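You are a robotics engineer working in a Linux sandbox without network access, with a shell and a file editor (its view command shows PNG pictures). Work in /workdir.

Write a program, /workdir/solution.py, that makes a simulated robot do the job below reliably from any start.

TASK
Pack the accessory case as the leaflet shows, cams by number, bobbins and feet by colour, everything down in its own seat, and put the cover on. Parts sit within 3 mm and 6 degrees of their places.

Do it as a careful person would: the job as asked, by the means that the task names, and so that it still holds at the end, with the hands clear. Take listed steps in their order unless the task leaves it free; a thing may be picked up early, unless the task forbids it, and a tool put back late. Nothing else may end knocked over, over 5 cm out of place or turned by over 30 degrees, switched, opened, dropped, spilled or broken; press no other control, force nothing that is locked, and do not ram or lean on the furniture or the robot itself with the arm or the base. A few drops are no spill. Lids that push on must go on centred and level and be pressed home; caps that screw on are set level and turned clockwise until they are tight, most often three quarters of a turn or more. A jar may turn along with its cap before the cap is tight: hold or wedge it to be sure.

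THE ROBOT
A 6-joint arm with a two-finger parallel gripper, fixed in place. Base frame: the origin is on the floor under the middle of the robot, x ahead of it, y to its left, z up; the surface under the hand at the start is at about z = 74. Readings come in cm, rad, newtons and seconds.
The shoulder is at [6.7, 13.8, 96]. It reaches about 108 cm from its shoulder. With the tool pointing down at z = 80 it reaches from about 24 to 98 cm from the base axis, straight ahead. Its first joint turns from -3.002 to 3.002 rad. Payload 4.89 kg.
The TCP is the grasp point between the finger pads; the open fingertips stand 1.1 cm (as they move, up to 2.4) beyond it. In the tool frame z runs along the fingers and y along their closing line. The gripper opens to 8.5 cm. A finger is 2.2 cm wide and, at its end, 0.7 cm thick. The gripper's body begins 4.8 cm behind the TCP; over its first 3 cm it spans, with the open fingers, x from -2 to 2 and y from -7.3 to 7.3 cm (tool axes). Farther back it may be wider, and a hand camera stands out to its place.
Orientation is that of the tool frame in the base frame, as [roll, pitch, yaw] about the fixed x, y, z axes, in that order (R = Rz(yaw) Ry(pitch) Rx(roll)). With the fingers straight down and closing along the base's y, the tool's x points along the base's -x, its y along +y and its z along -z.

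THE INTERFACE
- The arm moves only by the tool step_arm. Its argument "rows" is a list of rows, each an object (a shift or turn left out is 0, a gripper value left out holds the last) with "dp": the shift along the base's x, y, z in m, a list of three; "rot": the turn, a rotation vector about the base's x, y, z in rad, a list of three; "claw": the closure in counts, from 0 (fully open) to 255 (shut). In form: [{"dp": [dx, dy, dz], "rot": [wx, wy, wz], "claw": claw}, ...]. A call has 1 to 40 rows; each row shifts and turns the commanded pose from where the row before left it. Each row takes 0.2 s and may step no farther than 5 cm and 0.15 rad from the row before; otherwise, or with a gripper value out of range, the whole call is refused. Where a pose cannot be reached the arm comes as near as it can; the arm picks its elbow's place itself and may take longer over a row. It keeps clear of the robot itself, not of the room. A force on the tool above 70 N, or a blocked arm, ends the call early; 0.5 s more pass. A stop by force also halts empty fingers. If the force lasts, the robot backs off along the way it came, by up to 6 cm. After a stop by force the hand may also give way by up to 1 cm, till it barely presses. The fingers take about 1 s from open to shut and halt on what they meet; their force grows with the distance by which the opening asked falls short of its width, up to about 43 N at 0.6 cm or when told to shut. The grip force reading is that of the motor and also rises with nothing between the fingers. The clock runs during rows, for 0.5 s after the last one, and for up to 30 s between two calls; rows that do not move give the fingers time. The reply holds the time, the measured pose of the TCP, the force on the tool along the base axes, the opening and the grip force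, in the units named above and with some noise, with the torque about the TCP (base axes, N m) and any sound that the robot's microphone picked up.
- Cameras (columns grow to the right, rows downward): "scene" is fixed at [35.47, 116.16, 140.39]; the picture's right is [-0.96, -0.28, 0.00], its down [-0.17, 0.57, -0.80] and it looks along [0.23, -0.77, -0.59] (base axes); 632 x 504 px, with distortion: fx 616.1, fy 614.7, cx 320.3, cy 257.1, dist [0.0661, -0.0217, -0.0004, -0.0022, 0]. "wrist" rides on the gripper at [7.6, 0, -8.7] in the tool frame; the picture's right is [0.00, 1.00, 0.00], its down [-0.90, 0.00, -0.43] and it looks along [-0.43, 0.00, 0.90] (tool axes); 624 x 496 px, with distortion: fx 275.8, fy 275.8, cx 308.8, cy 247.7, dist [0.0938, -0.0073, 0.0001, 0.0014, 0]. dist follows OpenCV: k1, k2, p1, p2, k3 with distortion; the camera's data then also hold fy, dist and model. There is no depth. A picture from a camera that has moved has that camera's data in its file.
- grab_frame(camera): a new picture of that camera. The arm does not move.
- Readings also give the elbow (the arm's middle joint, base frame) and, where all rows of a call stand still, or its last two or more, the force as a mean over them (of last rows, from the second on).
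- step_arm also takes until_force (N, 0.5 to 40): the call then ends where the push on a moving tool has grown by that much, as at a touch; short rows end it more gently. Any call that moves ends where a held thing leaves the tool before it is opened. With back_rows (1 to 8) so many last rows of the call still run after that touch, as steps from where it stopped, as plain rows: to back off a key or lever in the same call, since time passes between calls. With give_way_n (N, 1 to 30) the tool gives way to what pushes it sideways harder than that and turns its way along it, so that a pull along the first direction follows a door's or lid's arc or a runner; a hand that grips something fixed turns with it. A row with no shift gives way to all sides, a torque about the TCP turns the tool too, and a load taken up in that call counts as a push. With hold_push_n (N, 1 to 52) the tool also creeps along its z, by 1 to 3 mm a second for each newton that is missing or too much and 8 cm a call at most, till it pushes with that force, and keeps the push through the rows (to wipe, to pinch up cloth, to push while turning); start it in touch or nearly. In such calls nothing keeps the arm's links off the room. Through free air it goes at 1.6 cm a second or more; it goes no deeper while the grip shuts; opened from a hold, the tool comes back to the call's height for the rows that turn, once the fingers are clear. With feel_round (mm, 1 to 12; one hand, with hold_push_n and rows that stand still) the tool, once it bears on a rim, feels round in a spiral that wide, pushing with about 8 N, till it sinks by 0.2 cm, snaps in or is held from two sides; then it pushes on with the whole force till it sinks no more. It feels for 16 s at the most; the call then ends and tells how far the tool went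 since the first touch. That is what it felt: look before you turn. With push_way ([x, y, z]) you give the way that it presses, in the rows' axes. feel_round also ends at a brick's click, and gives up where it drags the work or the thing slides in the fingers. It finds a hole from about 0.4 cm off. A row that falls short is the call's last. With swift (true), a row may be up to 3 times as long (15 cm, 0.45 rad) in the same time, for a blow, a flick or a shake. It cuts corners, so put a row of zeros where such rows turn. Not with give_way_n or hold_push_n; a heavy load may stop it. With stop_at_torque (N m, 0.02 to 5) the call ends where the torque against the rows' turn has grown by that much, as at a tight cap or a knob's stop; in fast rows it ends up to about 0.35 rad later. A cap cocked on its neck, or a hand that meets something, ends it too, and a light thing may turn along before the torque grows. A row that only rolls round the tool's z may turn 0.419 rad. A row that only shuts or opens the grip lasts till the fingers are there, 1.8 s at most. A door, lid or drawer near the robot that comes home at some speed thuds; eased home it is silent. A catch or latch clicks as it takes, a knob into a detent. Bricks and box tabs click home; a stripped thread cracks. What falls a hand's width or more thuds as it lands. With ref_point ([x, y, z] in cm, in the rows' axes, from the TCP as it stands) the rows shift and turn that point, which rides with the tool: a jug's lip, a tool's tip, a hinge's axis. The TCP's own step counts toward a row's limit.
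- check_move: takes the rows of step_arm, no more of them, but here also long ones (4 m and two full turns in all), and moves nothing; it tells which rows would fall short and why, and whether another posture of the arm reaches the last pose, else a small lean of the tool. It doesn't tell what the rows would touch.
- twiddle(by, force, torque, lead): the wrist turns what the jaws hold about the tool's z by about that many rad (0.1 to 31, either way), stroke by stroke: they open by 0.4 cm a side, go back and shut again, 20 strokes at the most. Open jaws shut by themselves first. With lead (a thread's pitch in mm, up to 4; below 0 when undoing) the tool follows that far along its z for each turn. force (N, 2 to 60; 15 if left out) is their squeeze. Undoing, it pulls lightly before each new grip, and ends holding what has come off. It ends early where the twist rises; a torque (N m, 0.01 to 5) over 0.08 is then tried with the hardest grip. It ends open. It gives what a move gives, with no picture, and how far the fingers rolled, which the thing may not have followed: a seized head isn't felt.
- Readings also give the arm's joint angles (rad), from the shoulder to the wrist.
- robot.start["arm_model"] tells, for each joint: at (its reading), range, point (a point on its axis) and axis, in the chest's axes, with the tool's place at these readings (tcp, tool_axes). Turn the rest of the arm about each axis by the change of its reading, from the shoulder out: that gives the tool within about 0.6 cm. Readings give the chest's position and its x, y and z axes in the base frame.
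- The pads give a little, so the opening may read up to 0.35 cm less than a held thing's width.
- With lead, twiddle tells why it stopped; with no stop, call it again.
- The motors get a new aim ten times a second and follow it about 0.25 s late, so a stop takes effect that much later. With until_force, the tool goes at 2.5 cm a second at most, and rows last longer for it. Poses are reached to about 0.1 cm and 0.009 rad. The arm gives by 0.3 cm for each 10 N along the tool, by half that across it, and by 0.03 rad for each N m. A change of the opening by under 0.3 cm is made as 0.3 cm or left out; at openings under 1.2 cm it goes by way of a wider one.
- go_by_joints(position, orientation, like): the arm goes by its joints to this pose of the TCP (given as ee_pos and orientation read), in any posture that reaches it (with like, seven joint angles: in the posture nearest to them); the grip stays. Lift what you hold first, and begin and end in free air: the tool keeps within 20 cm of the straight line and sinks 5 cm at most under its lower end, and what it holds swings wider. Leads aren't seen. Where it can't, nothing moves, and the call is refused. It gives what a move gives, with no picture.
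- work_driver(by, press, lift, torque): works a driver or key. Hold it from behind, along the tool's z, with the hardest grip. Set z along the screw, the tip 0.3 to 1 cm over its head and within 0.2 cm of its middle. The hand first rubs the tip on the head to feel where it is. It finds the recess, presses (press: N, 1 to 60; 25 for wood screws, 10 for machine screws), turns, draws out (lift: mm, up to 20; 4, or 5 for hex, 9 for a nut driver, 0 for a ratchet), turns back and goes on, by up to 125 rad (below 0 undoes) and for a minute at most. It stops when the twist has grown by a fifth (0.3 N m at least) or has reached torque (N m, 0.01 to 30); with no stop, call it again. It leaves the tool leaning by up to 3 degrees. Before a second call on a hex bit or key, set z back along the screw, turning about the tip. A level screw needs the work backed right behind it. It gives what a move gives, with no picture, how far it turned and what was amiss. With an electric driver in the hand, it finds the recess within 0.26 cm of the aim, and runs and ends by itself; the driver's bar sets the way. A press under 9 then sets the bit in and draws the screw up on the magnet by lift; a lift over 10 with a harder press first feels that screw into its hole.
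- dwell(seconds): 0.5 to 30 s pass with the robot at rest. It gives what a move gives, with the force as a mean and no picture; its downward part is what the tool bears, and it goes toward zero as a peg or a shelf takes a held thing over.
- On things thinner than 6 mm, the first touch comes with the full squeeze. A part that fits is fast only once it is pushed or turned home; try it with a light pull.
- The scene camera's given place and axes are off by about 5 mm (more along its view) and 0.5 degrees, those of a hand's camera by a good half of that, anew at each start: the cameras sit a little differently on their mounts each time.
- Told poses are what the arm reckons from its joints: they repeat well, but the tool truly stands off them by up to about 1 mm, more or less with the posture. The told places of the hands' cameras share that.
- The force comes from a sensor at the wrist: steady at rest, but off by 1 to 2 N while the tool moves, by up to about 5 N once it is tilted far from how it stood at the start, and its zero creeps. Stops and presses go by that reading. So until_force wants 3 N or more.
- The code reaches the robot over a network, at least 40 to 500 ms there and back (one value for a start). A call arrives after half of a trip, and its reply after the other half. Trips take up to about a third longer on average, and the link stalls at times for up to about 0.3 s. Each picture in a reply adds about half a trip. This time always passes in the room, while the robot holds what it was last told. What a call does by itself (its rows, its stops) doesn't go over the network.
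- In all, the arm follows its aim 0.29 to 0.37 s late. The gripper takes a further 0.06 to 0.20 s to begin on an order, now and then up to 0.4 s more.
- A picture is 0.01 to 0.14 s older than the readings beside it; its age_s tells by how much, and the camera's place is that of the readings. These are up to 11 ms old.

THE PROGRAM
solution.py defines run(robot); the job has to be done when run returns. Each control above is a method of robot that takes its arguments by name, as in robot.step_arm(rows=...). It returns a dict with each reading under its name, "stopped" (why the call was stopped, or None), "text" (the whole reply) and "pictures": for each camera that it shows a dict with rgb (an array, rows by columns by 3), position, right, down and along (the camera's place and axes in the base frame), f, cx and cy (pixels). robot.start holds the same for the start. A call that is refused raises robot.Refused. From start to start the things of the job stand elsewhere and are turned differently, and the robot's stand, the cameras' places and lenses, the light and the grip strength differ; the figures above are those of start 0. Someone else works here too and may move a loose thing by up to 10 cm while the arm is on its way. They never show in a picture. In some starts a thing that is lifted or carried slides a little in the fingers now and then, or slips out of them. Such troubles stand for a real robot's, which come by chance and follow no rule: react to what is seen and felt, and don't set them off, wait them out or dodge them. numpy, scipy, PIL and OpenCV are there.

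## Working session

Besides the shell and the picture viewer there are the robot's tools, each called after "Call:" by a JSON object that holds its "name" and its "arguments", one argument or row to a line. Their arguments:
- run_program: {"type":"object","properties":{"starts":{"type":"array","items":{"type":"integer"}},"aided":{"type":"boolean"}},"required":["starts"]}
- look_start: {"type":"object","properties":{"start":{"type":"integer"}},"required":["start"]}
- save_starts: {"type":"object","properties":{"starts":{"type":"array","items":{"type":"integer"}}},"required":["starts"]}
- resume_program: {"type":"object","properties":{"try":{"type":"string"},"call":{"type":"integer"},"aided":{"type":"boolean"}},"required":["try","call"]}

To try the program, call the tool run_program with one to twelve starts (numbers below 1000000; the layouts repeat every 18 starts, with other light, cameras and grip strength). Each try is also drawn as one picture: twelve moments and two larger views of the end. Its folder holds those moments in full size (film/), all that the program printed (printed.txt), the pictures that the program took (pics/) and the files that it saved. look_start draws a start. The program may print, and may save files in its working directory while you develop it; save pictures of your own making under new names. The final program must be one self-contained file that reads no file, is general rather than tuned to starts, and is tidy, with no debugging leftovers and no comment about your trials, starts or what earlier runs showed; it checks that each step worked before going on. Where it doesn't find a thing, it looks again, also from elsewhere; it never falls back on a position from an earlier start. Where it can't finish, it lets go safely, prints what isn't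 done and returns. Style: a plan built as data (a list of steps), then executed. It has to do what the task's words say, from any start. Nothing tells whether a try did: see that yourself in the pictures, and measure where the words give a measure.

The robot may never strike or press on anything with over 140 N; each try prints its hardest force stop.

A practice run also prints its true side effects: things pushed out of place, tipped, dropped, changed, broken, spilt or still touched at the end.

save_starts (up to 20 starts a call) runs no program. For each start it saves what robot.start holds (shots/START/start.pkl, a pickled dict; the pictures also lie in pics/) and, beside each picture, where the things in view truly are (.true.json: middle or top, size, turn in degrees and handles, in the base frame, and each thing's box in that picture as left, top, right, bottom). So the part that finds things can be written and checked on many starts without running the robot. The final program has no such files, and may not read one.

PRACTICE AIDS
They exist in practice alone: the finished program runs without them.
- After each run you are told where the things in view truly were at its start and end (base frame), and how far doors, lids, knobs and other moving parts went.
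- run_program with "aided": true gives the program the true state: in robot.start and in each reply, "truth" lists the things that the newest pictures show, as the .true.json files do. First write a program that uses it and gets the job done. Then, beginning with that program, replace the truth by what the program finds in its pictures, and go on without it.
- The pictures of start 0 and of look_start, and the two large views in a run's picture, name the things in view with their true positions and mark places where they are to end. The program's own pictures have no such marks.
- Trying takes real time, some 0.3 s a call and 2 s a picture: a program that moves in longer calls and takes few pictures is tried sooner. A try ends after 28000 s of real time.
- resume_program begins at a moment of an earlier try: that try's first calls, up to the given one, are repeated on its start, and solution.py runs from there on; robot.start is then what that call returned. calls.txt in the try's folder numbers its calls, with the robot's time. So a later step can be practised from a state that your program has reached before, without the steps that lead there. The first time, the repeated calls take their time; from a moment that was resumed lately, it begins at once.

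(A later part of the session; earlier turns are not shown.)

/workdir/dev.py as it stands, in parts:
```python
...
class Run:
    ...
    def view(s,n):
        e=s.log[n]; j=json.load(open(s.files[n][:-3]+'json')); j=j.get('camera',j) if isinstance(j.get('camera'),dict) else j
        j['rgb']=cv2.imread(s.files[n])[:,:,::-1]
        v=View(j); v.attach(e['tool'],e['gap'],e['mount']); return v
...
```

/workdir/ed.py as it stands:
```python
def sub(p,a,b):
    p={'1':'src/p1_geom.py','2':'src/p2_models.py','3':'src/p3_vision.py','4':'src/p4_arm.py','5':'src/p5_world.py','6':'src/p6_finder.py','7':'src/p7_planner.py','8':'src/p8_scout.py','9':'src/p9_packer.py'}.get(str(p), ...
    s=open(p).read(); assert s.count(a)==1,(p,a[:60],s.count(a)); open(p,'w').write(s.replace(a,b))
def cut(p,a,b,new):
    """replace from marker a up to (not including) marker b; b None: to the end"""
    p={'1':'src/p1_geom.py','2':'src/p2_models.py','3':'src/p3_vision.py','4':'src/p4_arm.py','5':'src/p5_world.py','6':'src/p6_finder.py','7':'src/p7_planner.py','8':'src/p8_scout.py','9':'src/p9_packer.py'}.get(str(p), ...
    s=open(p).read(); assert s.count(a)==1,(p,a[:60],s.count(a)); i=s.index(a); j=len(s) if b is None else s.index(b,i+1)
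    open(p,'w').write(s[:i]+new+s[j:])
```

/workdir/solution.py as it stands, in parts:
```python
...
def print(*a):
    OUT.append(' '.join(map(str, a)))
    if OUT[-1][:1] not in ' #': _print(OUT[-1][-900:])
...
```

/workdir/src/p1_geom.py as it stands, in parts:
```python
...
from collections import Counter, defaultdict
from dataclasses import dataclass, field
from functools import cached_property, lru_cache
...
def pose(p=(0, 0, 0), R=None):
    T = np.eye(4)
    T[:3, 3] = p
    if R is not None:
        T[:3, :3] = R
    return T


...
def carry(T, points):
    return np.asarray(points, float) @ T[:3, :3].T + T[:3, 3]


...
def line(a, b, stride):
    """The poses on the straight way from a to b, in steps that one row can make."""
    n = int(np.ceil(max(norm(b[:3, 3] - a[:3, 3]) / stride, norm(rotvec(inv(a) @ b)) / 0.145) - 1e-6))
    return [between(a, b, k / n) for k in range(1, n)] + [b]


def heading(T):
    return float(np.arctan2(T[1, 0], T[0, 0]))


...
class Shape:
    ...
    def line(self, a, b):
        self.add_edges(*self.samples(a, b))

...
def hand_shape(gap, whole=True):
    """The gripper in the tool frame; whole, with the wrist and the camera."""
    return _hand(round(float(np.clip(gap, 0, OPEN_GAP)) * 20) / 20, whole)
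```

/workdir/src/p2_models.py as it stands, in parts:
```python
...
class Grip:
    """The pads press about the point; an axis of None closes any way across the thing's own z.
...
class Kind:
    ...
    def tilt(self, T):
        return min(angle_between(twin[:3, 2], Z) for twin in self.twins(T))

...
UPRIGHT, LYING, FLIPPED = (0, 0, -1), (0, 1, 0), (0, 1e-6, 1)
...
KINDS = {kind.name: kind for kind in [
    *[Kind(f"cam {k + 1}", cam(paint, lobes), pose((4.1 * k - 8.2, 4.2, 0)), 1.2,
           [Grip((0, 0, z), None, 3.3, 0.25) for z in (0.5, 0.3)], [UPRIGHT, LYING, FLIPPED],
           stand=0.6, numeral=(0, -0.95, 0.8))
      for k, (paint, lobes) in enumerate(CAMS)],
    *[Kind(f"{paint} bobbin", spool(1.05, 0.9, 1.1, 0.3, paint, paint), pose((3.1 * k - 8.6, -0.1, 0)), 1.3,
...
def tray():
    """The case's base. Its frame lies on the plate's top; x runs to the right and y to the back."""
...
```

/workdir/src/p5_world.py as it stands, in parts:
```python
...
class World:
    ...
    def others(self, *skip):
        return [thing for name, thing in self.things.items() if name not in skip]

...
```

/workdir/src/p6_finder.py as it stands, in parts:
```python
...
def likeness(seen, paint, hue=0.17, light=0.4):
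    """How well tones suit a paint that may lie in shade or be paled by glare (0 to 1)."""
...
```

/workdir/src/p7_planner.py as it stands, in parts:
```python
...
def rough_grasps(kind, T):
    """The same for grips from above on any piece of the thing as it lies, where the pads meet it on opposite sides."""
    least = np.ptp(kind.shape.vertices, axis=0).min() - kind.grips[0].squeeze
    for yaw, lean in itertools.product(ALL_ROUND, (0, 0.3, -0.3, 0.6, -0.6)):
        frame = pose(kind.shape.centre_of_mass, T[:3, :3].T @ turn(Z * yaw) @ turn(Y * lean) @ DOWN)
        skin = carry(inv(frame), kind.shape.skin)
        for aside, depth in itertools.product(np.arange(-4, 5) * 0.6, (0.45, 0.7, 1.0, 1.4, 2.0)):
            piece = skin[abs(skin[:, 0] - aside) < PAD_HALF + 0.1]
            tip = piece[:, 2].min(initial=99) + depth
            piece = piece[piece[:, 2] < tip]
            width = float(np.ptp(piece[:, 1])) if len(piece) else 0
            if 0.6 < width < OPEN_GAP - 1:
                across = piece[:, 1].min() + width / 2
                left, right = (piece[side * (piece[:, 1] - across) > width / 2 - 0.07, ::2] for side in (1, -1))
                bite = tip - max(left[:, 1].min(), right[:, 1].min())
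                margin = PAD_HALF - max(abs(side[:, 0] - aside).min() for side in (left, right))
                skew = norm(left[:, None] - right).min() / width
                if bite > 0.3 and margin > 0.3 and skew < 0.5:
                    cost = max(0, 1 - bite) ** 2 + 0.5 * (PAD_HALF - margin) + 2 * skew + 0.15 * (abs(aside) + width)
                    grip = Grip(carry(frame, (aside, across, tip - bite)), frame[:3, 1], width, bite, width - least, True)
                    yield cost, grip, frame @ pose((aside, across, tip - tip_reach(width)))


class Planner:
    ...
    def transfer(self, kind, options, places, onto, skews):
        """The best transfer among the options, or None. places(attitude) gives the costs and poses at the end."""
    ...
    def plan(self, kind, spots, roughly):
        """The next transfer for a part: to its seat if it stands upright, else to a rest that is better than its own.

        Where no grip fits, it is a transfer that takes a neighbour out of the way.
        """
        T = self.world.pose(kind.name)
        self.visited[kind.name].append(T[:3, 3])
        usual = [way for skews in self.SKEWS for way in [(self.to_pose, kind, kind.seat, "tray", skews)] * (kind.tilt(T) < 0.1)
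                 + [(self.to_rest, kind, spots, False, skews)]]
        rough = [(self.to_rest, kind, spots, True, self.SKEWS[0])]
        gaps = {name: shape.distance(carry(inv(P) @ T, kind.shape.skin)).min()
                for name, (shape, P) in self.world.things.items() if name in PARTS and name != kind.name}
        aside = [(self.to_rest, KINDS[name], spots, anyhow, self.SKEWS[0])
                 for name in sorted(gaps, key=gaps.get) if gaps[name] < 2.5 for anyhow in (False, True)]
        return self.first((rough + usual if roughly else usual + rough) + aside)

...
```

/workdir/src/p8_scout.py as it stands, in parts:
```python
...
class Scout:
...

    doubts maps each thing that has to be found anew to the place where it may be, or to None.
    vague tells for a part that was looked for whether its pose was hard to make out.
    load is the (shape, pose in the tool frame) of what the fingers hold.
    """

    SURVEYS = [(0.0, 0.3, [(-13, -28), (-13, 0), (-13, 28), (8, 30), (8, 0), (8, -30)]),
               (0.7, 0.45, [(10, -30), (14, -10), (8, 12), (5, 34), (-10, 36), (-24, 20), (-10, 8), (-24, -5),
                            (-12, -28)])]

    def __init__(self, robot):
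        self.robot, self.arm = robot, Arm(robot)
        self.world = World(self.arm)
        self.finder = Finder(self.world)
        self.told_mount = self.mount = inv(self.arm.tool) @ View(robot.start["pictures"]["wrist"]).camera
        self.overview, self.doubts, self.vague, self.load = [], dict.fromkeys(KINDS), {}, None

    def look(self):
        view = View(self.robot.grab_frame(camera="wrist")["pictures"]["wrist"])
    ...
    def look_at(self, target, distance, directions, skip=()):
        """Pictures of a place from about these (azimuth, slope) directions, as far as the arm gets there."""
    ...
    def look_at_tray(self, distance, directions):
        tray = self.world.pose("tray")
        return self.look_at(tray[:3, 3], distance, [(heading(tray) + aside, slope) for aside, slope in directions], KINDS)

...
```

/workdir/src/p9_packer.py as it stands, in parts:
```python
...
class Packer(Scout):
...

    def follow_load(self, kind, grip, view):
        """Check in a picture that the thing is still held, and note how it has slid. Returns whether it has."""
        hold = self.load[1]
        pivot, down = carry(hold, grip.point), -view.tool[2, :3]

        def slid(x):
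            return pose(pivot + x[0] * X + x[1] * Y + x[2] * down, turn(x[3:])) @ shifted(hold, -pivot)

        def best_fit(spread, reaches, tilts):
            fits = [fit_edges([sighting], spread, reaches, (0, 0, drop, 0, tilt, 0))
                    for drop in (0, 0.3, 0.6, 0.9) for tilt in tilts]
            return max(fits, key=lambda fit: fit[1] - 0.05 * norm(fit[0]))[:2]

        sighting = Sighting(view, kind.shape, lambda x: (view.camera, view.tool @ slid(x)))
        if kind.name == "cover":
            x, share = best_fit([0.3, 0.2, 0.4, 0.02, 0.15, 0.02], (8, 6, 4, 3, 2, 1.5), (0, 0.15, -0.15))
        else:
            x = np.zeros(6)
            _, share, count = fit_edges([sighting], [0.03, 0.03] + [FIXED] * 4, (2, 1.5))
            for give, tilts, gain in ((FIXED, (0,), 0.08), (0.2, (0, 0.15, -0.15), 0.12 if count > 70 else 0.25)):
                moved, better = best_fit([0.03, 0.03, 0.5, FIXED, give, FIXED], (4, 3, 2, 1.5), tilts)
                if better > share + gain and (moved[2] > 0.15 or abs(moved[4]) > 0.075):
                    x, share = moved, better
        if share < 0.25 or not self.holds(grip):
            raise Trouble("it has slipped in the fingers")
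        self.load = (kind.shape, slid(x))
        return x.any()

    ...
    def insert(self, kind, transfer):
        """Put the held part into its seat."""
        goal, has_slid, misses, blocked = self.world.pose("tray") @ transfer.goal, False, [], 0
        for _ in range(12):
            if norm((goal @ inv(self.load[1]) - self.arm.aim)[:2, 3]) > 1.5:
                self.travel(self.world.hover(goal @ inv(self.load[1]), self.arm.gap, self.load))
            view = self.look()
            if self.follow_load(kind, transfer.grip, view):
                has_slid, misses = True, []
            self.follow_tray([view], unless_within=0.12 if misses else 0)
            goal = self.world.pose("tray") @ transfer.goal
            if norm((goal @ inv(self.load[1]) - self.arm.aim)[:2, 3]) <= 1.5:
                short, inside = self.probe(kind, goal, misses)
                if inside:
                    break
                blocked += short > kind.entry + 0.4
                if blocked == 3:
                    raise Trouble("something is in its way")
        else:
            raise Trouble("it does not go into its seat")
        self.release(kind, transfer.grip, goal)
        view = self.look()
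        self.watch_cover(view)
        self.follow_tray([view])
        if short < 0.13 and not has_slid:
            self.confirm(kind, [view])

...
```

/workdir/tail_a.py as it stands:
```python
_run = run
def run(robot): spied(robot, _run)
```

```bash
cd /workdir && cat > e1.py <<'EOF'
from ed import *
sub(9,'''    def follow_load(self, kind, grip, view):
        """Check in a picture that the thing is still held, and note how it has slid. Returns whether it has."""''','''    def follow_load(self, kind, grip, view, has_slid=False):
        """Check in a picture that the thing is still held, and note how it has slid. Returns whether it has.

        Once it has slid, smaller signs of a further slide are believed.
        """''')
sub(9,'''                if better > share + gain and (moved[2] > 0.15 or abs(moved[4]) > 0.075):
''','''                marked = moved[2] > 0.15 or abs(moved[4]) > 0.075
                if better > share + gain and marked or better > share + gain / 2 and has_slid:
''')
sub(9,'if self.follow_load(kind, transfer.grip, view):','if self.follow_load(kind, transfer.grip, view, has_slid):')
EOF
python e1.py; grep -n "pack brass foot" -A130 runs/026_start191/trace.txt | grep -v "search\|big tray" | cut -c1-190 | head -75
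```

```text
181:# pack brass foot t678 [303]
182-    plan brass foot onto tray open 2.20 w 0.8 grip [0.   0.   2.08] lean 0/0 skew 0 [303 0.1s]
183-    track brass foot 0.74 moved [0.03 0.01] -0.2 [306 0.0s]
184-    fingers asked -0.20 gap 0.88 force 44 F [-0.2 -0.3  0. ] [309 0.0s]
185-    track brass foot 0.77 moved [0.03 0.11] -0.0 [310 0.0s]
186-    fingers asked -0.20 gap 0.00 force 36 F [ 0.2  0.9 -0.6] [313 0.0s]
187-    DROPPED brass foot at [71.11 31.22 85.57] [313]
188-brass foot: the held thing left the tool
191-    inspect brass foot [71.06 35.41 76.29] False TRUE [62.2, 27.6, 74.6] y112 t99 [320 8.5s]
193-    inspect brass foot [62.27 27.68 74.72] 0.70 [62.22 27.71 74.72] yaw 112.8 tilt 99 TRUE [62.2, 27.6, 74.6] y112 t99 [328 1.3s]
194-    plan brass foot onto board ROUGH open 2.14 w 0.7 grip [ 0.   -0.    1.92] lean 17/0 skew 0 [328 1.8s]
195-brass foot: the fingers did not get it
197-    inspect brass foot [62.22 27.71 74.72] 0.68 [62.3  27.74 74.72] yaw 118.7 tilt 99 TRUE [62.3, 27.7, 74.6] y118 t99 [345 1.4s]
198-    plan brass foot onto board ROUGH open 2.11 w 0.7 grip [ 0. -0.  2.] lean 17/0 skew 0 [345 1.7s]
199-    fingers asked 0.60 gap 0.72 force 36 F [0.3 0.4 0.7] [351 0.0s]
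200-brass foot: the fingers did not get it
202-    inspect brass foot [62.3  27.74 74.72] 0.69 [62.27 27.72 74.72] yaw 117.4 tilt 99 TRUE [62.2, 27.6, 74.6] y116 t99 [359 1.4s]
203-    plan brass foot onto board ROUGH open 2.03 w 0.6 grip [-0.   -0.    2.07] lean 17/0 skew 0 [359 0.6s]
204-brass foot: the fingers did not get it
206-    inspect brass foot [62.27 27.72 74.72] 0.68 [62.25 27.9  74.72] yaw 118.1 tilt 99 TRUE [62.2, 27.8, 74.6] y117 t99 [375 1.5s]
207-    plan brass foot onto board ROUGH open 2.10 w 0.7 grip [0.   0.   1.76] lean 34/0 skew 0 [375 1.9s]
208-    fingers asked 0.60 gap 0.72 force 34 F [-0.7 -0.2 -1. ] [381 0.0s]
209-brass foot: the fingers did not get it
211-    inspect brass foot [62.25 27.9  74.72] 0.68 [62.11 28.1  74.72] yaw 117.5 tilt 99 TRUE [62.1, 28.0, 74.6] y117 t99 [388 1.5s]
212-    plan brass foot onto board ROUGH open 2.03 w 0.6 grip [-0.    0.    2.07] lean 17/0 skew 0 [388 2.2s]
213-    fingers asked 0.60 gap 0.72 force 36 F [0.6 0.7 1.3] [394 0.0s]
214-brass foot: the fingers did not get it
216-    inspect brass foot [62.11 28.1  74.72] 0.71 [62.09 28.14 74.72] yaw 117.1 tilt 99 TRUE [62.1, 28.0, 74.6] y117 t99 [403 1.5s]
217-    plan brass foot onto board ROUGH open 2.08 w 0.7 grip [-0.   -0.    1.94] lean 17/0 skew 0 [403 0.7s]
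218-    fingers asked 0.60 gap 0.72 force 5 F [-0.7 -0.1 -0.7] [409 0.0s]
219-brass foot: the fingers did not get it
221-    inspect brass foot [62.09 28.14 74.72] 0.69 [62.04 28.22 74.72] yaw 118.7 tilt 99 TRUE [62.0, 28.1, 74.6] y117 t99 [416 1.6s]
222-    plan brass foot onto board ROUGH open 2.10 w 0.7 grip [-0.    0.    1.76] lean 34/0 skew 0 [416 2.2s]
223-    fingers asked 0.60 gap 0.72 force 35 F [-1.1 -0.9 -0.9] [425 0.0s]
224-brass foot: the fingers did not get it
226-    inspect brass foot [62.04 28.22 74.72] 0.70 [62.01 28.21 74.72] yaw 115.5 tilt 99 TRUE [62.0, 28.1, 74.6] y115 t99 [434 1.5s]
227-    plan brass foot onto board ROUGH open 1.73 w 0.7 grip [ 0.   -0.    1.82] lean 0/0 skew 0 [434 2.1s]
228-    fingers asked 0.60 gap 0.72 force 36 F [-0.2 -0.1  0. ] [440 0.0s]
229-brass foot: the fingers did not get it
231-    inspect brass foot [62.01 28.21 74.72] 0.69 [62.   28.36 74.72] yaw 117.4 tilt 99 TRUE [62.0, 28.3, 74.6] y117 t99 [447 1.4s]
232-    plan brass foot onto board ROUGH open 4.45 w 3.0 grip [-0.    0.    1.65] lean 0/0 skew 0 [447 0.8s]
233-    fingers asked 0.60 gap 3.08 force 45 F [0.1 0.3 0.6] [453 0.0s]
234-    feel stop 0.30 short, F [-0.2  0.1  0.9] M [ 0.01 -0.03  0.  ] [456 0.0s]
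236-    inspect brass foot [68.89 53.08 75.92] 0.77 [68.85 52.95 75.92] yaw 118.7 tilt 99 TRUE [68.9, 52.9, 75.8] y118 t99 [464 1.4s]
237-    plan brass foot onto board open 2.20 w 0.8 grip [0.6  0.   2.23] lean 21/30 skew 0 [464 0.4s]
238-    track brass foot 0.69 moved [ 0.04 -0.03] 0.2 [469 0.0s]
239-    fingers asked -0.20 gap 0.88 force 44 F [ 0.7 -0.6  0.7] [472 0.0s]
240-    track brass foot 0.67 moved [0.12 0.05] -0.0 [473 0.0s]
241-      call 475 20 {} t1148 [72.04 49.23 87.57] F [1.  0.5 0.1] M [-0.04  0.13 -0.06] gap 0.0 35.9 stopped in row 6: the held thing left the tool; the commanded pose is now the measured o
242-brass foot: stopped in row 6: the held thing left the tool; the commanded pose is now the measured one
244-    inspect brass foot [68.28 53.99 76.29] 0.73 [69.72 50.42 75.92] yaw -170.9 tilt 99 TRUE [69.7, 50.3, 75.8] y-171 t99 [482 2.0s]
245-    plan brass foot onto board open 1.45 w 0.8 grip [0.   0.   2.23] lean 9/0 skew 0 [482 0.5s]
246-    track brass foot 0.73 moved [ 0.02 -0.02] -0.0 [485 0.0s]
247-    fingers asked -0.20 gap 0.92 force 45 F [ 0.2 -0.2  0.3] [488 0.0s]
248-    track brass foot 0.70 moved [-0.    0.11] -0.0 [489 0.0s]
249-    feel stop 0.41 short, F [0.3 0.  0.8] M [ 0.02  0.02 -0.02] [494 0.0s]
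251-    inspect brass foot [68.89 55.08 76.09] 0.89 [68.89 55.29 75.92] yaw -44.7 tilt 99 TRUE [68.9, 55.2, 75.8] y-45 t99 [502 1.3s]
252-    plan brass foot onto board open 2.20 w 0.8 grip [-0.3   0.    2.23] lean 9/60 skew 0 [502 0.5s]
253-    track brass foot 0.78 moved [0.02 0.01] -0.0 [505 0.0s]
254-    fingers asked -0.20 gap 0.92 force 44 F [ 0.5 -0.2  0.7] [510 0.0s]
255-    track brass foot 0.76 moved [0.11 0.07] -0.0 [511 0.0s]
256-    feel stop 0.35 short, F [-1.2 -0.6 -0.2] M [ 0.26 -0.08 -0.2 ] [514 0.0s]
258-    inspect brass foot [68.88 59.08 76.72] 0.78 [68.43 58.4  76.49] yaw 79.3 tilt 0 TRUE [68.4, 58.3, 76.4] y78 t0 [524 1.4s]
259-    plan brass foot onto tray open 2.30 w 0.9 grip [0.   0.   1.58] lean 0/0 skew 0 [524 0.0s]
260-    track brass foot 0.77 moved [-0.01 -0.02] -1.3 [527 0.0s]
261-    fingers asked -0.10 gap 0.92 force 44 F [ 0.2 -0.3  0.7] [530 0.0s]
262-    track brass foot 0.68 moved [-0.07 -0.1 ] 0.0 [531 0.0s]
263-      call 533 36 {} t1300 [67.82 57.07 85.1 ] F [ 0.1 -0.2 -0.5] M [0.04 0.06 0.  ] gap 0.0 35.3 stopped in row 5: the held thing left the tool; the commanded pose is now the measured o
264-brass foot: stopped in row 5: the held thing left the tool; the commanded pose is now the measured one
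266-    inspect brass foot [68.43 58.4  76.29] 0.78 [68.47 58.28 76.49] yaw 78.5 tilt 0 TRUE [68.5, 58.2, 76.4] y78 t0 [540 1.3s]
267-    plan brass foot onto tray open 2.30 w 0.9 grip [0.   0.   1.58] lean 0/0 skew 0 [540 0.0s]
268-    track brass foot 0.72 moved [ 0. -0.] -0.5 [545 0.0s]
269-    fingers asked -0.10 gap 0.92 force 45 F [ 0.1 -0.7  0.4] [548 0.0s]
270-    track brass foot 0.69 moved [ 0.03 -0.01] 0.0 [549 0.0s]
271-    follow_load  still 0.57 n53 drop 0.53 (-0.05) free 0.63 [ 0.23 -0.11] [552 0.1s]
```

```bash
cd /workdir && cat > e1.py <<'EOF'
from ed import *
sub(7,'''    least = np.ptp(kind.shape.vertices, axis=0).min() - kind.grips[0].squeeze
''','''    thinnest = np.ptp(kind.shape.vertices, axis=0).min()
''')
sub(7,'''                    grip = Grip(carry(frame, (aside, across, tip - bite)), frame[:3, 1], width, bite, width - least, True)
''','''                    squeeze = max(0, width - thinnest) + kind.grips[0].squeeze
                    grip = Grip(carry(frame, (aside, across, tip - bite)), frame[:3, 1], width, bite, squeeze, True)
''')
EOF
python e1.py; for d in runs/026_*; do echo $d $(grep -c . $d/trace.txt) $(grep -v "^ \|^#" $d/trace.txt | grep -v "left the tool\|^calls\|case is packed" | sed 's/^\(.*\): /\1:/' | sort | uniq -c | tr '\n' ';'); done | cut -c1-420
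```

```text
runs/026_start180 424
runs/026_start181 505 1 reel:it is not where it was;
runs/026_start182 487 1 grey foot:the fingers did not get it;
runs/026_start183 530 1 ; 1 Could not pack the white foot:it would not go to its seat; 1 RuntimeError:watchdog; 1 Traceback (most recent call last):; 1 brush:it does not go into its seat; 1 cam 2:the fingers did not get it; 1 cam 2:the hand met something on its way down; 2 grey foot:the hand met something on its way down; 1 white foot:the fingers did not get it; 2 white foot:the hand met something on its way down;
runs/026_start184 390
runs/026_start185 408
runs/026_start186 414
runs/026_start187 406 1 reel:it is not where it was;
runs/026_start188 492 1 cam 3:the fingers did not keep it;
runs/026_start189 538 1 cam 4:the fingers did not get it; 2 cam 5:it is not where it was; 3 needle tube:the fingers did not keep it; 1 needle tube:the hand met something on its way down;
runs/026_start190 408 1 brass foot:it is not where it was;
runs/026_start191 577 1 Could not check the parts: not in its seat:cam 4; 1 Could not pack the cam 4:it is not to be found; 1 Not done:cam 4, cover; 8 brass foot:the fingers did not get it; 1 white foot:it is not where it was;
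```

```bash
cd /workdir && awk 'length>120{print FILENAME":"FNR": "$0}' src/*.py tail_z.py; python -m pyflakes --version; ./mk tail_z.py; python - <<'EOF'
import ast,re,collections
src=open('/workdir/solution.py').read(); t=ast.parse(src)
words=collections.Counter(re.findall(r'[A-Za-z_][A-Za-z_0-9]*',src))
for n in ast.walk(t):
    if isinstance(n,(ast.FunctionDef,ast.ClassDef)) and words[n.name]<2: print('unused',n.name)
    if isinstance(n,ast.Name) and isinstance(n.ctx,ast.Store) and words[n.id]<2: print('unused var',n.id)
    if isinstance(n,ast.Attribute) and isinstance(n.ctx,ast.Store) and words[n.attr]<2: print('unused attr',n.attr)
    if isinstance(n,ast.alias) and words[(n.asname or n.name)]<2: print('unused import',n.name)
    if isinstance(n,ast.FunctionDef):
        loads={m.id for m in ast.walk(n) if isinstance(m,ast.Name) and isinstance(m.ctx,ast.Load)}
        for a in n.args.args:
            if a.arg not in loads and a.arg!='self': print('unused arg',n.name,a.arg)
        for m in ast.walk(n):
            if isinstance(m,ast.Name) and isinstance(m.ctx,ast.Store) and m.id not in loads and m.id!='_': print('unused local',n.name,m.id)
EOF
```

```text
src/p2_models.py:195:          [Grip((0, 0, 3.7), None, 1.48, 0.8, 0.5), Grip((0, 0, 1.8), None, 1.4, 0.5, 0.5)], [UPRIGHT, LYING], spins=True),
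src/p2_models.py:198:          [Grip((0, 0, 2.3), None, 2.4, 0.7, 0.45), Grip((0, 0, 1.3), None, 2.4, 0.7, 0.45)], [UPRIGHT, LYING], spins=True),
src/p3_vision.py:202:     """Fit a big thing from a rough pose or a near one. Returns its pose, the share of its edges found, and their number."""
src/p4_arm.py:27:         return pose(self.reading["ee_pos"] + self.offset, Rotation.from_euler("xyz", self.reading["orientation"]).as_matrix())
src/p5_world.py:93:         options = [(abs(aside) + 1.5 * abs(tip) + lean + 0.04 * back, azimuth + aside, slope + tip, lean, distance + back)
src/p6_finder.py:73:         for shape, T in self.world.others(name, "board", "leaflet", "cover") + [(hand_shape(view.gap, False), view.tool)]:
src/p6_finder.py:93:             view.strange[mask & view.free] *= 1 - np.minimum(1, 1.4 * likeness(seen, known, 0.22, 1.5) / (like + 0.02)) ** 2
src/p6_finder.py:147:             downs = np.c_[np.sqrt(1 - height ** 2) * np.cos(2.4 * k), np.sqrt(1 - height ** 2) * np.sin(2.4 * k), height]
src/p7_planner.py:26:     """(cost, grip, tool pose in the thing's frame) for the thing's own grips, in all directions about the closing line."""
src/p7_planner.py:195:         usual = [way for skews in self.SKEWS for way in [(self.to_pose, kind, kind.seat, "tray", skews)] * (kind.tilt(T) < 0.1)
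src/p8_scout.py:56:         return self.look_at(tray[:3, 3], distance, [(heading(tray) + aside, slope) for aside, slope in directions], KINDS)
src/p8_scout.py:122:             views = self.look_at_tray(24, np.array([(0.1, 0.3), (0.8, 0.7), (1.57, 0.15), (2.3, 0.7), (3.1, 0.3)]) + (aside, 0))
unused run
unused import field
python3.13: No module named pyflakes
```

```bash
cd /workdir && export OMP_NUM_THREADS=1 OPENBLAS_NUM_THREADS=1 && cat > e1.py <<'EOF'
from ed import *
sub(1,'from dataclasses import dataclass, field','from dataclasses import dataclass')
sub(2,'''         [Grip((0, 0, 3.7), None, 1.48, 0.8, 0.5), Grip((0, 0, 1.8), None, 1.4, 0.5, 0.5)], [UPRIGHT, LYING], spins=True),''',
'''         [Grip((0, 0, 3.7), None, 1.48, 0.8, 0.5), Grip((0, 0, 1.8), None, 1.4, 0.5, 0.5)],
         [UPRIGHT, LYING], spins=True),''')
sub(2,'''         [Grip((0, 0, 2.3), None, 2.4, 0.7, 0.45), Grip((0, 0, 1.3), None, 2.4, 0.7, 0.45)], [UPRIGHT, LYING], spins=True),''',
'''         [Grip((0, 0, z), None, 2.4, 0.7, 0.45) for z in (2.3, 1.3)], [UPRIGHT, LYING], spins=True),''')
sub(3,'''"""Fit a big thing from a rough pose or a near one. Returns its pose, the share of its edges found, and their number."""''',
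'''"""Fit a big thing from a rough or a near pose. Returns its pose, the share of its edges found, and their count."""''')
sub(4,'''        return pose(self.reading["ee_pos"] + self.offset, Rotation.from_euler("xyz", self.reading["orientation"]).as_matrix())''',
'''        attitude = Rotation.from_euler("xyz", self.reading["orientation"])
        return pose(self.reading["ee_pos"] + self.offset, attitude.as_matrix())''')
sub(5,'''        options = [(abs(aside) + 1.5 * abs(tip) + lean + 0.04 * back, azimuth + aside, slope + tip, lean, distance + back)
''','''        options = [(abs(aside) + 1.5 * abs(tip) + lean + back / 25, azimuth + aside, slope + tip, lean, distance + back)
''')
sub(6,'''        for shape, T in self.world.others(name, "board", "leaflet", "cover") + [(hand_shape(view.gap, False), view.tool)]:
''','''        hand = (hand_shape(view.gap, False), view.tool)
        for shape, T in self.world.others(name, "board", "leaflet", "cover") + [hand]:
''')
sub(6,'''            view.strange[mask & view.free] *= 1 - np.minimum(1, 1.4 * likeness(seen, known, 0.22, 1.5) / (like + 0.02)) ** 2
''','''            explained = np.minimum(1, 1.4 * likeness(seen, known, 0.22, 1.5) / (like + 0.02))
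            view.strange[mask & view.free] *= 1 - explained ** 2
''')
sub(6,'''            downs = np.c_[np.sqrt(1 - height ** 2) * np.cos(2.4 * k), np.sqrt(1 - height ** 2) * np.sin(2.4 * k), height]
''','''            radius = np.sqrt(1 - height ** 2)
            downs = np.c_[radius * np.cos(2.4 * k), radius * np.sin(2.4 * k), height]
''')
sub(7,'''"""(cost, grip, tool pose in the thing's frame) for the thing's own grips, in all directions about the closing line."""''',
'''"""(cost, grip, tool pose in the thing's frame) for the thing's own grips, turned all about the closing line."""''')
cut(7,'''        usual = [way for skews''','''        rough = [(self.to_rest''','''        usual = []
        for skews in self.SKEWS:
            if kind.tilt(T) < 0.1:
                usual.append((self.to_pose, kind, kind.seat, "tray", skews))
            usual.append((self.to_rest, kind, spots, False, skews))
''')
sub(8,'''        return self.look_at(tray[:3, 3], distance, [(heading(tray) + aside, slope) for aside, slope in directions], KINDS)''',
'''        return self.look_at(tray[:3, 3], distance, np.add(directions, (heading(tray), 0)), KINDS)''')
sub(8,'''            views = self.look_at_tray(24, np.array([(0.1, 0.3), (0.8, 0.7), (1.57, 0.15), (2.3, 0.7), (3.1, 0.3)]) + (aside, 0))''',
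'''            views = self.look_at_tray(24, np.add(self.ROUND_THE_TRAY, (aside, 0)))''')
sub(8,'''                            (-12, -28)])]
''','''                            (-12, -28)])]
    ROUND_THE_TRAY = [(0.1, 0.3), (0.8, 0.7), (1.57, 0.15), (2.3, 0.7), (3.1, 0.3)]
''')
EOF
python e1.py; awk 'length>120{print FILENAME":"FNR": "$0}' src/*.py tail_z.py; tail -c 300 src/p1_geom.py | cat -A | tail -4; sed -n 1,3p src/p2_models.py; python t_plan.py 1 8 10 17 | cut -c1-150
```

```text
def hand_shape(gap, whole=True):$
    """The gripper in the tool frame; whole, with the wrist and the camera."""$
    return _hand(round(float(np.clip(gap, 0, OPEN_GAP)) * 20) / 20, whole)$
$


# ------------------------------------------------------------------------------------- the things
layout 1
    grey foot     board   tilt  99> 25 lean 54/20 room 0.17/0.81 open +1.40 yaw  -58/ -60 [-0.9   0.    2.08] w0.8 0.1s
    brush         tray    tilt   0>  0 lean  0/ 0 room 0.70/0.13 open +1.40 yaw  177/-180 [0.   0.   1.72] w6.0 0.2s
layout 8
    brush         board   tilt  90> 30 lean 30/30 room 0.47/0.27 open +1.40 yaw  166/ 165 [0.6  0.   1.87] w6.0 0.2s
layout 10
    grey foot     board   tilt  99> 90 lean  9/ 0 room 0.14/0.65 open +1.40 yaw -163/-165 [-0.3   0.    2.23] w0.8 0.2s
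    grey foot     board   tilt  99> 25 lean 54/20 room 0.17/0.78 open +1.40 yaw   15/  15 [-0.9   0.    2.08] w0.8 0.1s
    reel          tray    tilt   0>  0 lean 15/15 room 0.73/0.69 open +1.40 yaw  178/ 180 [-0.   -0.    1.51] w3.0 1.8s
    cover         tray    tilt   0>  0 lean 30/30 room 0.65/1.82 open +1.40 yaw  -90/ -90 [0.   0.   1.28] w1.6 0.4s
layout 17
    brass foot    board   tilt  99> 95 lean 36/40 room 0.17/0.39 open +1.00 yaw -178/ 150 [0.9  0.   2.23] w0.8 1.0s
    brass foot    board   tilt  99> 25 lean 54/20 room 0.21/0.80 open +1.40 yaw  150/ 150 [-0.9   0.    2.08] w0.8 0.1s
    brush         tray    tilt   0>  0 lean 15/15 room 0.27/0.21 open +1.40 yaw  111/ -90 [0.   0.   2.33] w1.0 0.2s
```

```bash
cd /workdir && sed -i '$ d' src/p1_geom.py && tail -2 src/p1_geom.py && sed -i 's/^SEED, WHERE, FALLS = .*/SEED, WHERE, FALLS = 2, (0.4, 1.0), (1, 2)/' tail_d.py && ./mk tail_log.py tail_z.py tail_d.py tail_a.py
```

```text
    """The gripper in the tool frame; whole, with the wrist and the camera."""
    return _hand(round(float(np.clip(gap, 0, OPEN_GAP)) * 20) / 20, whole)
```

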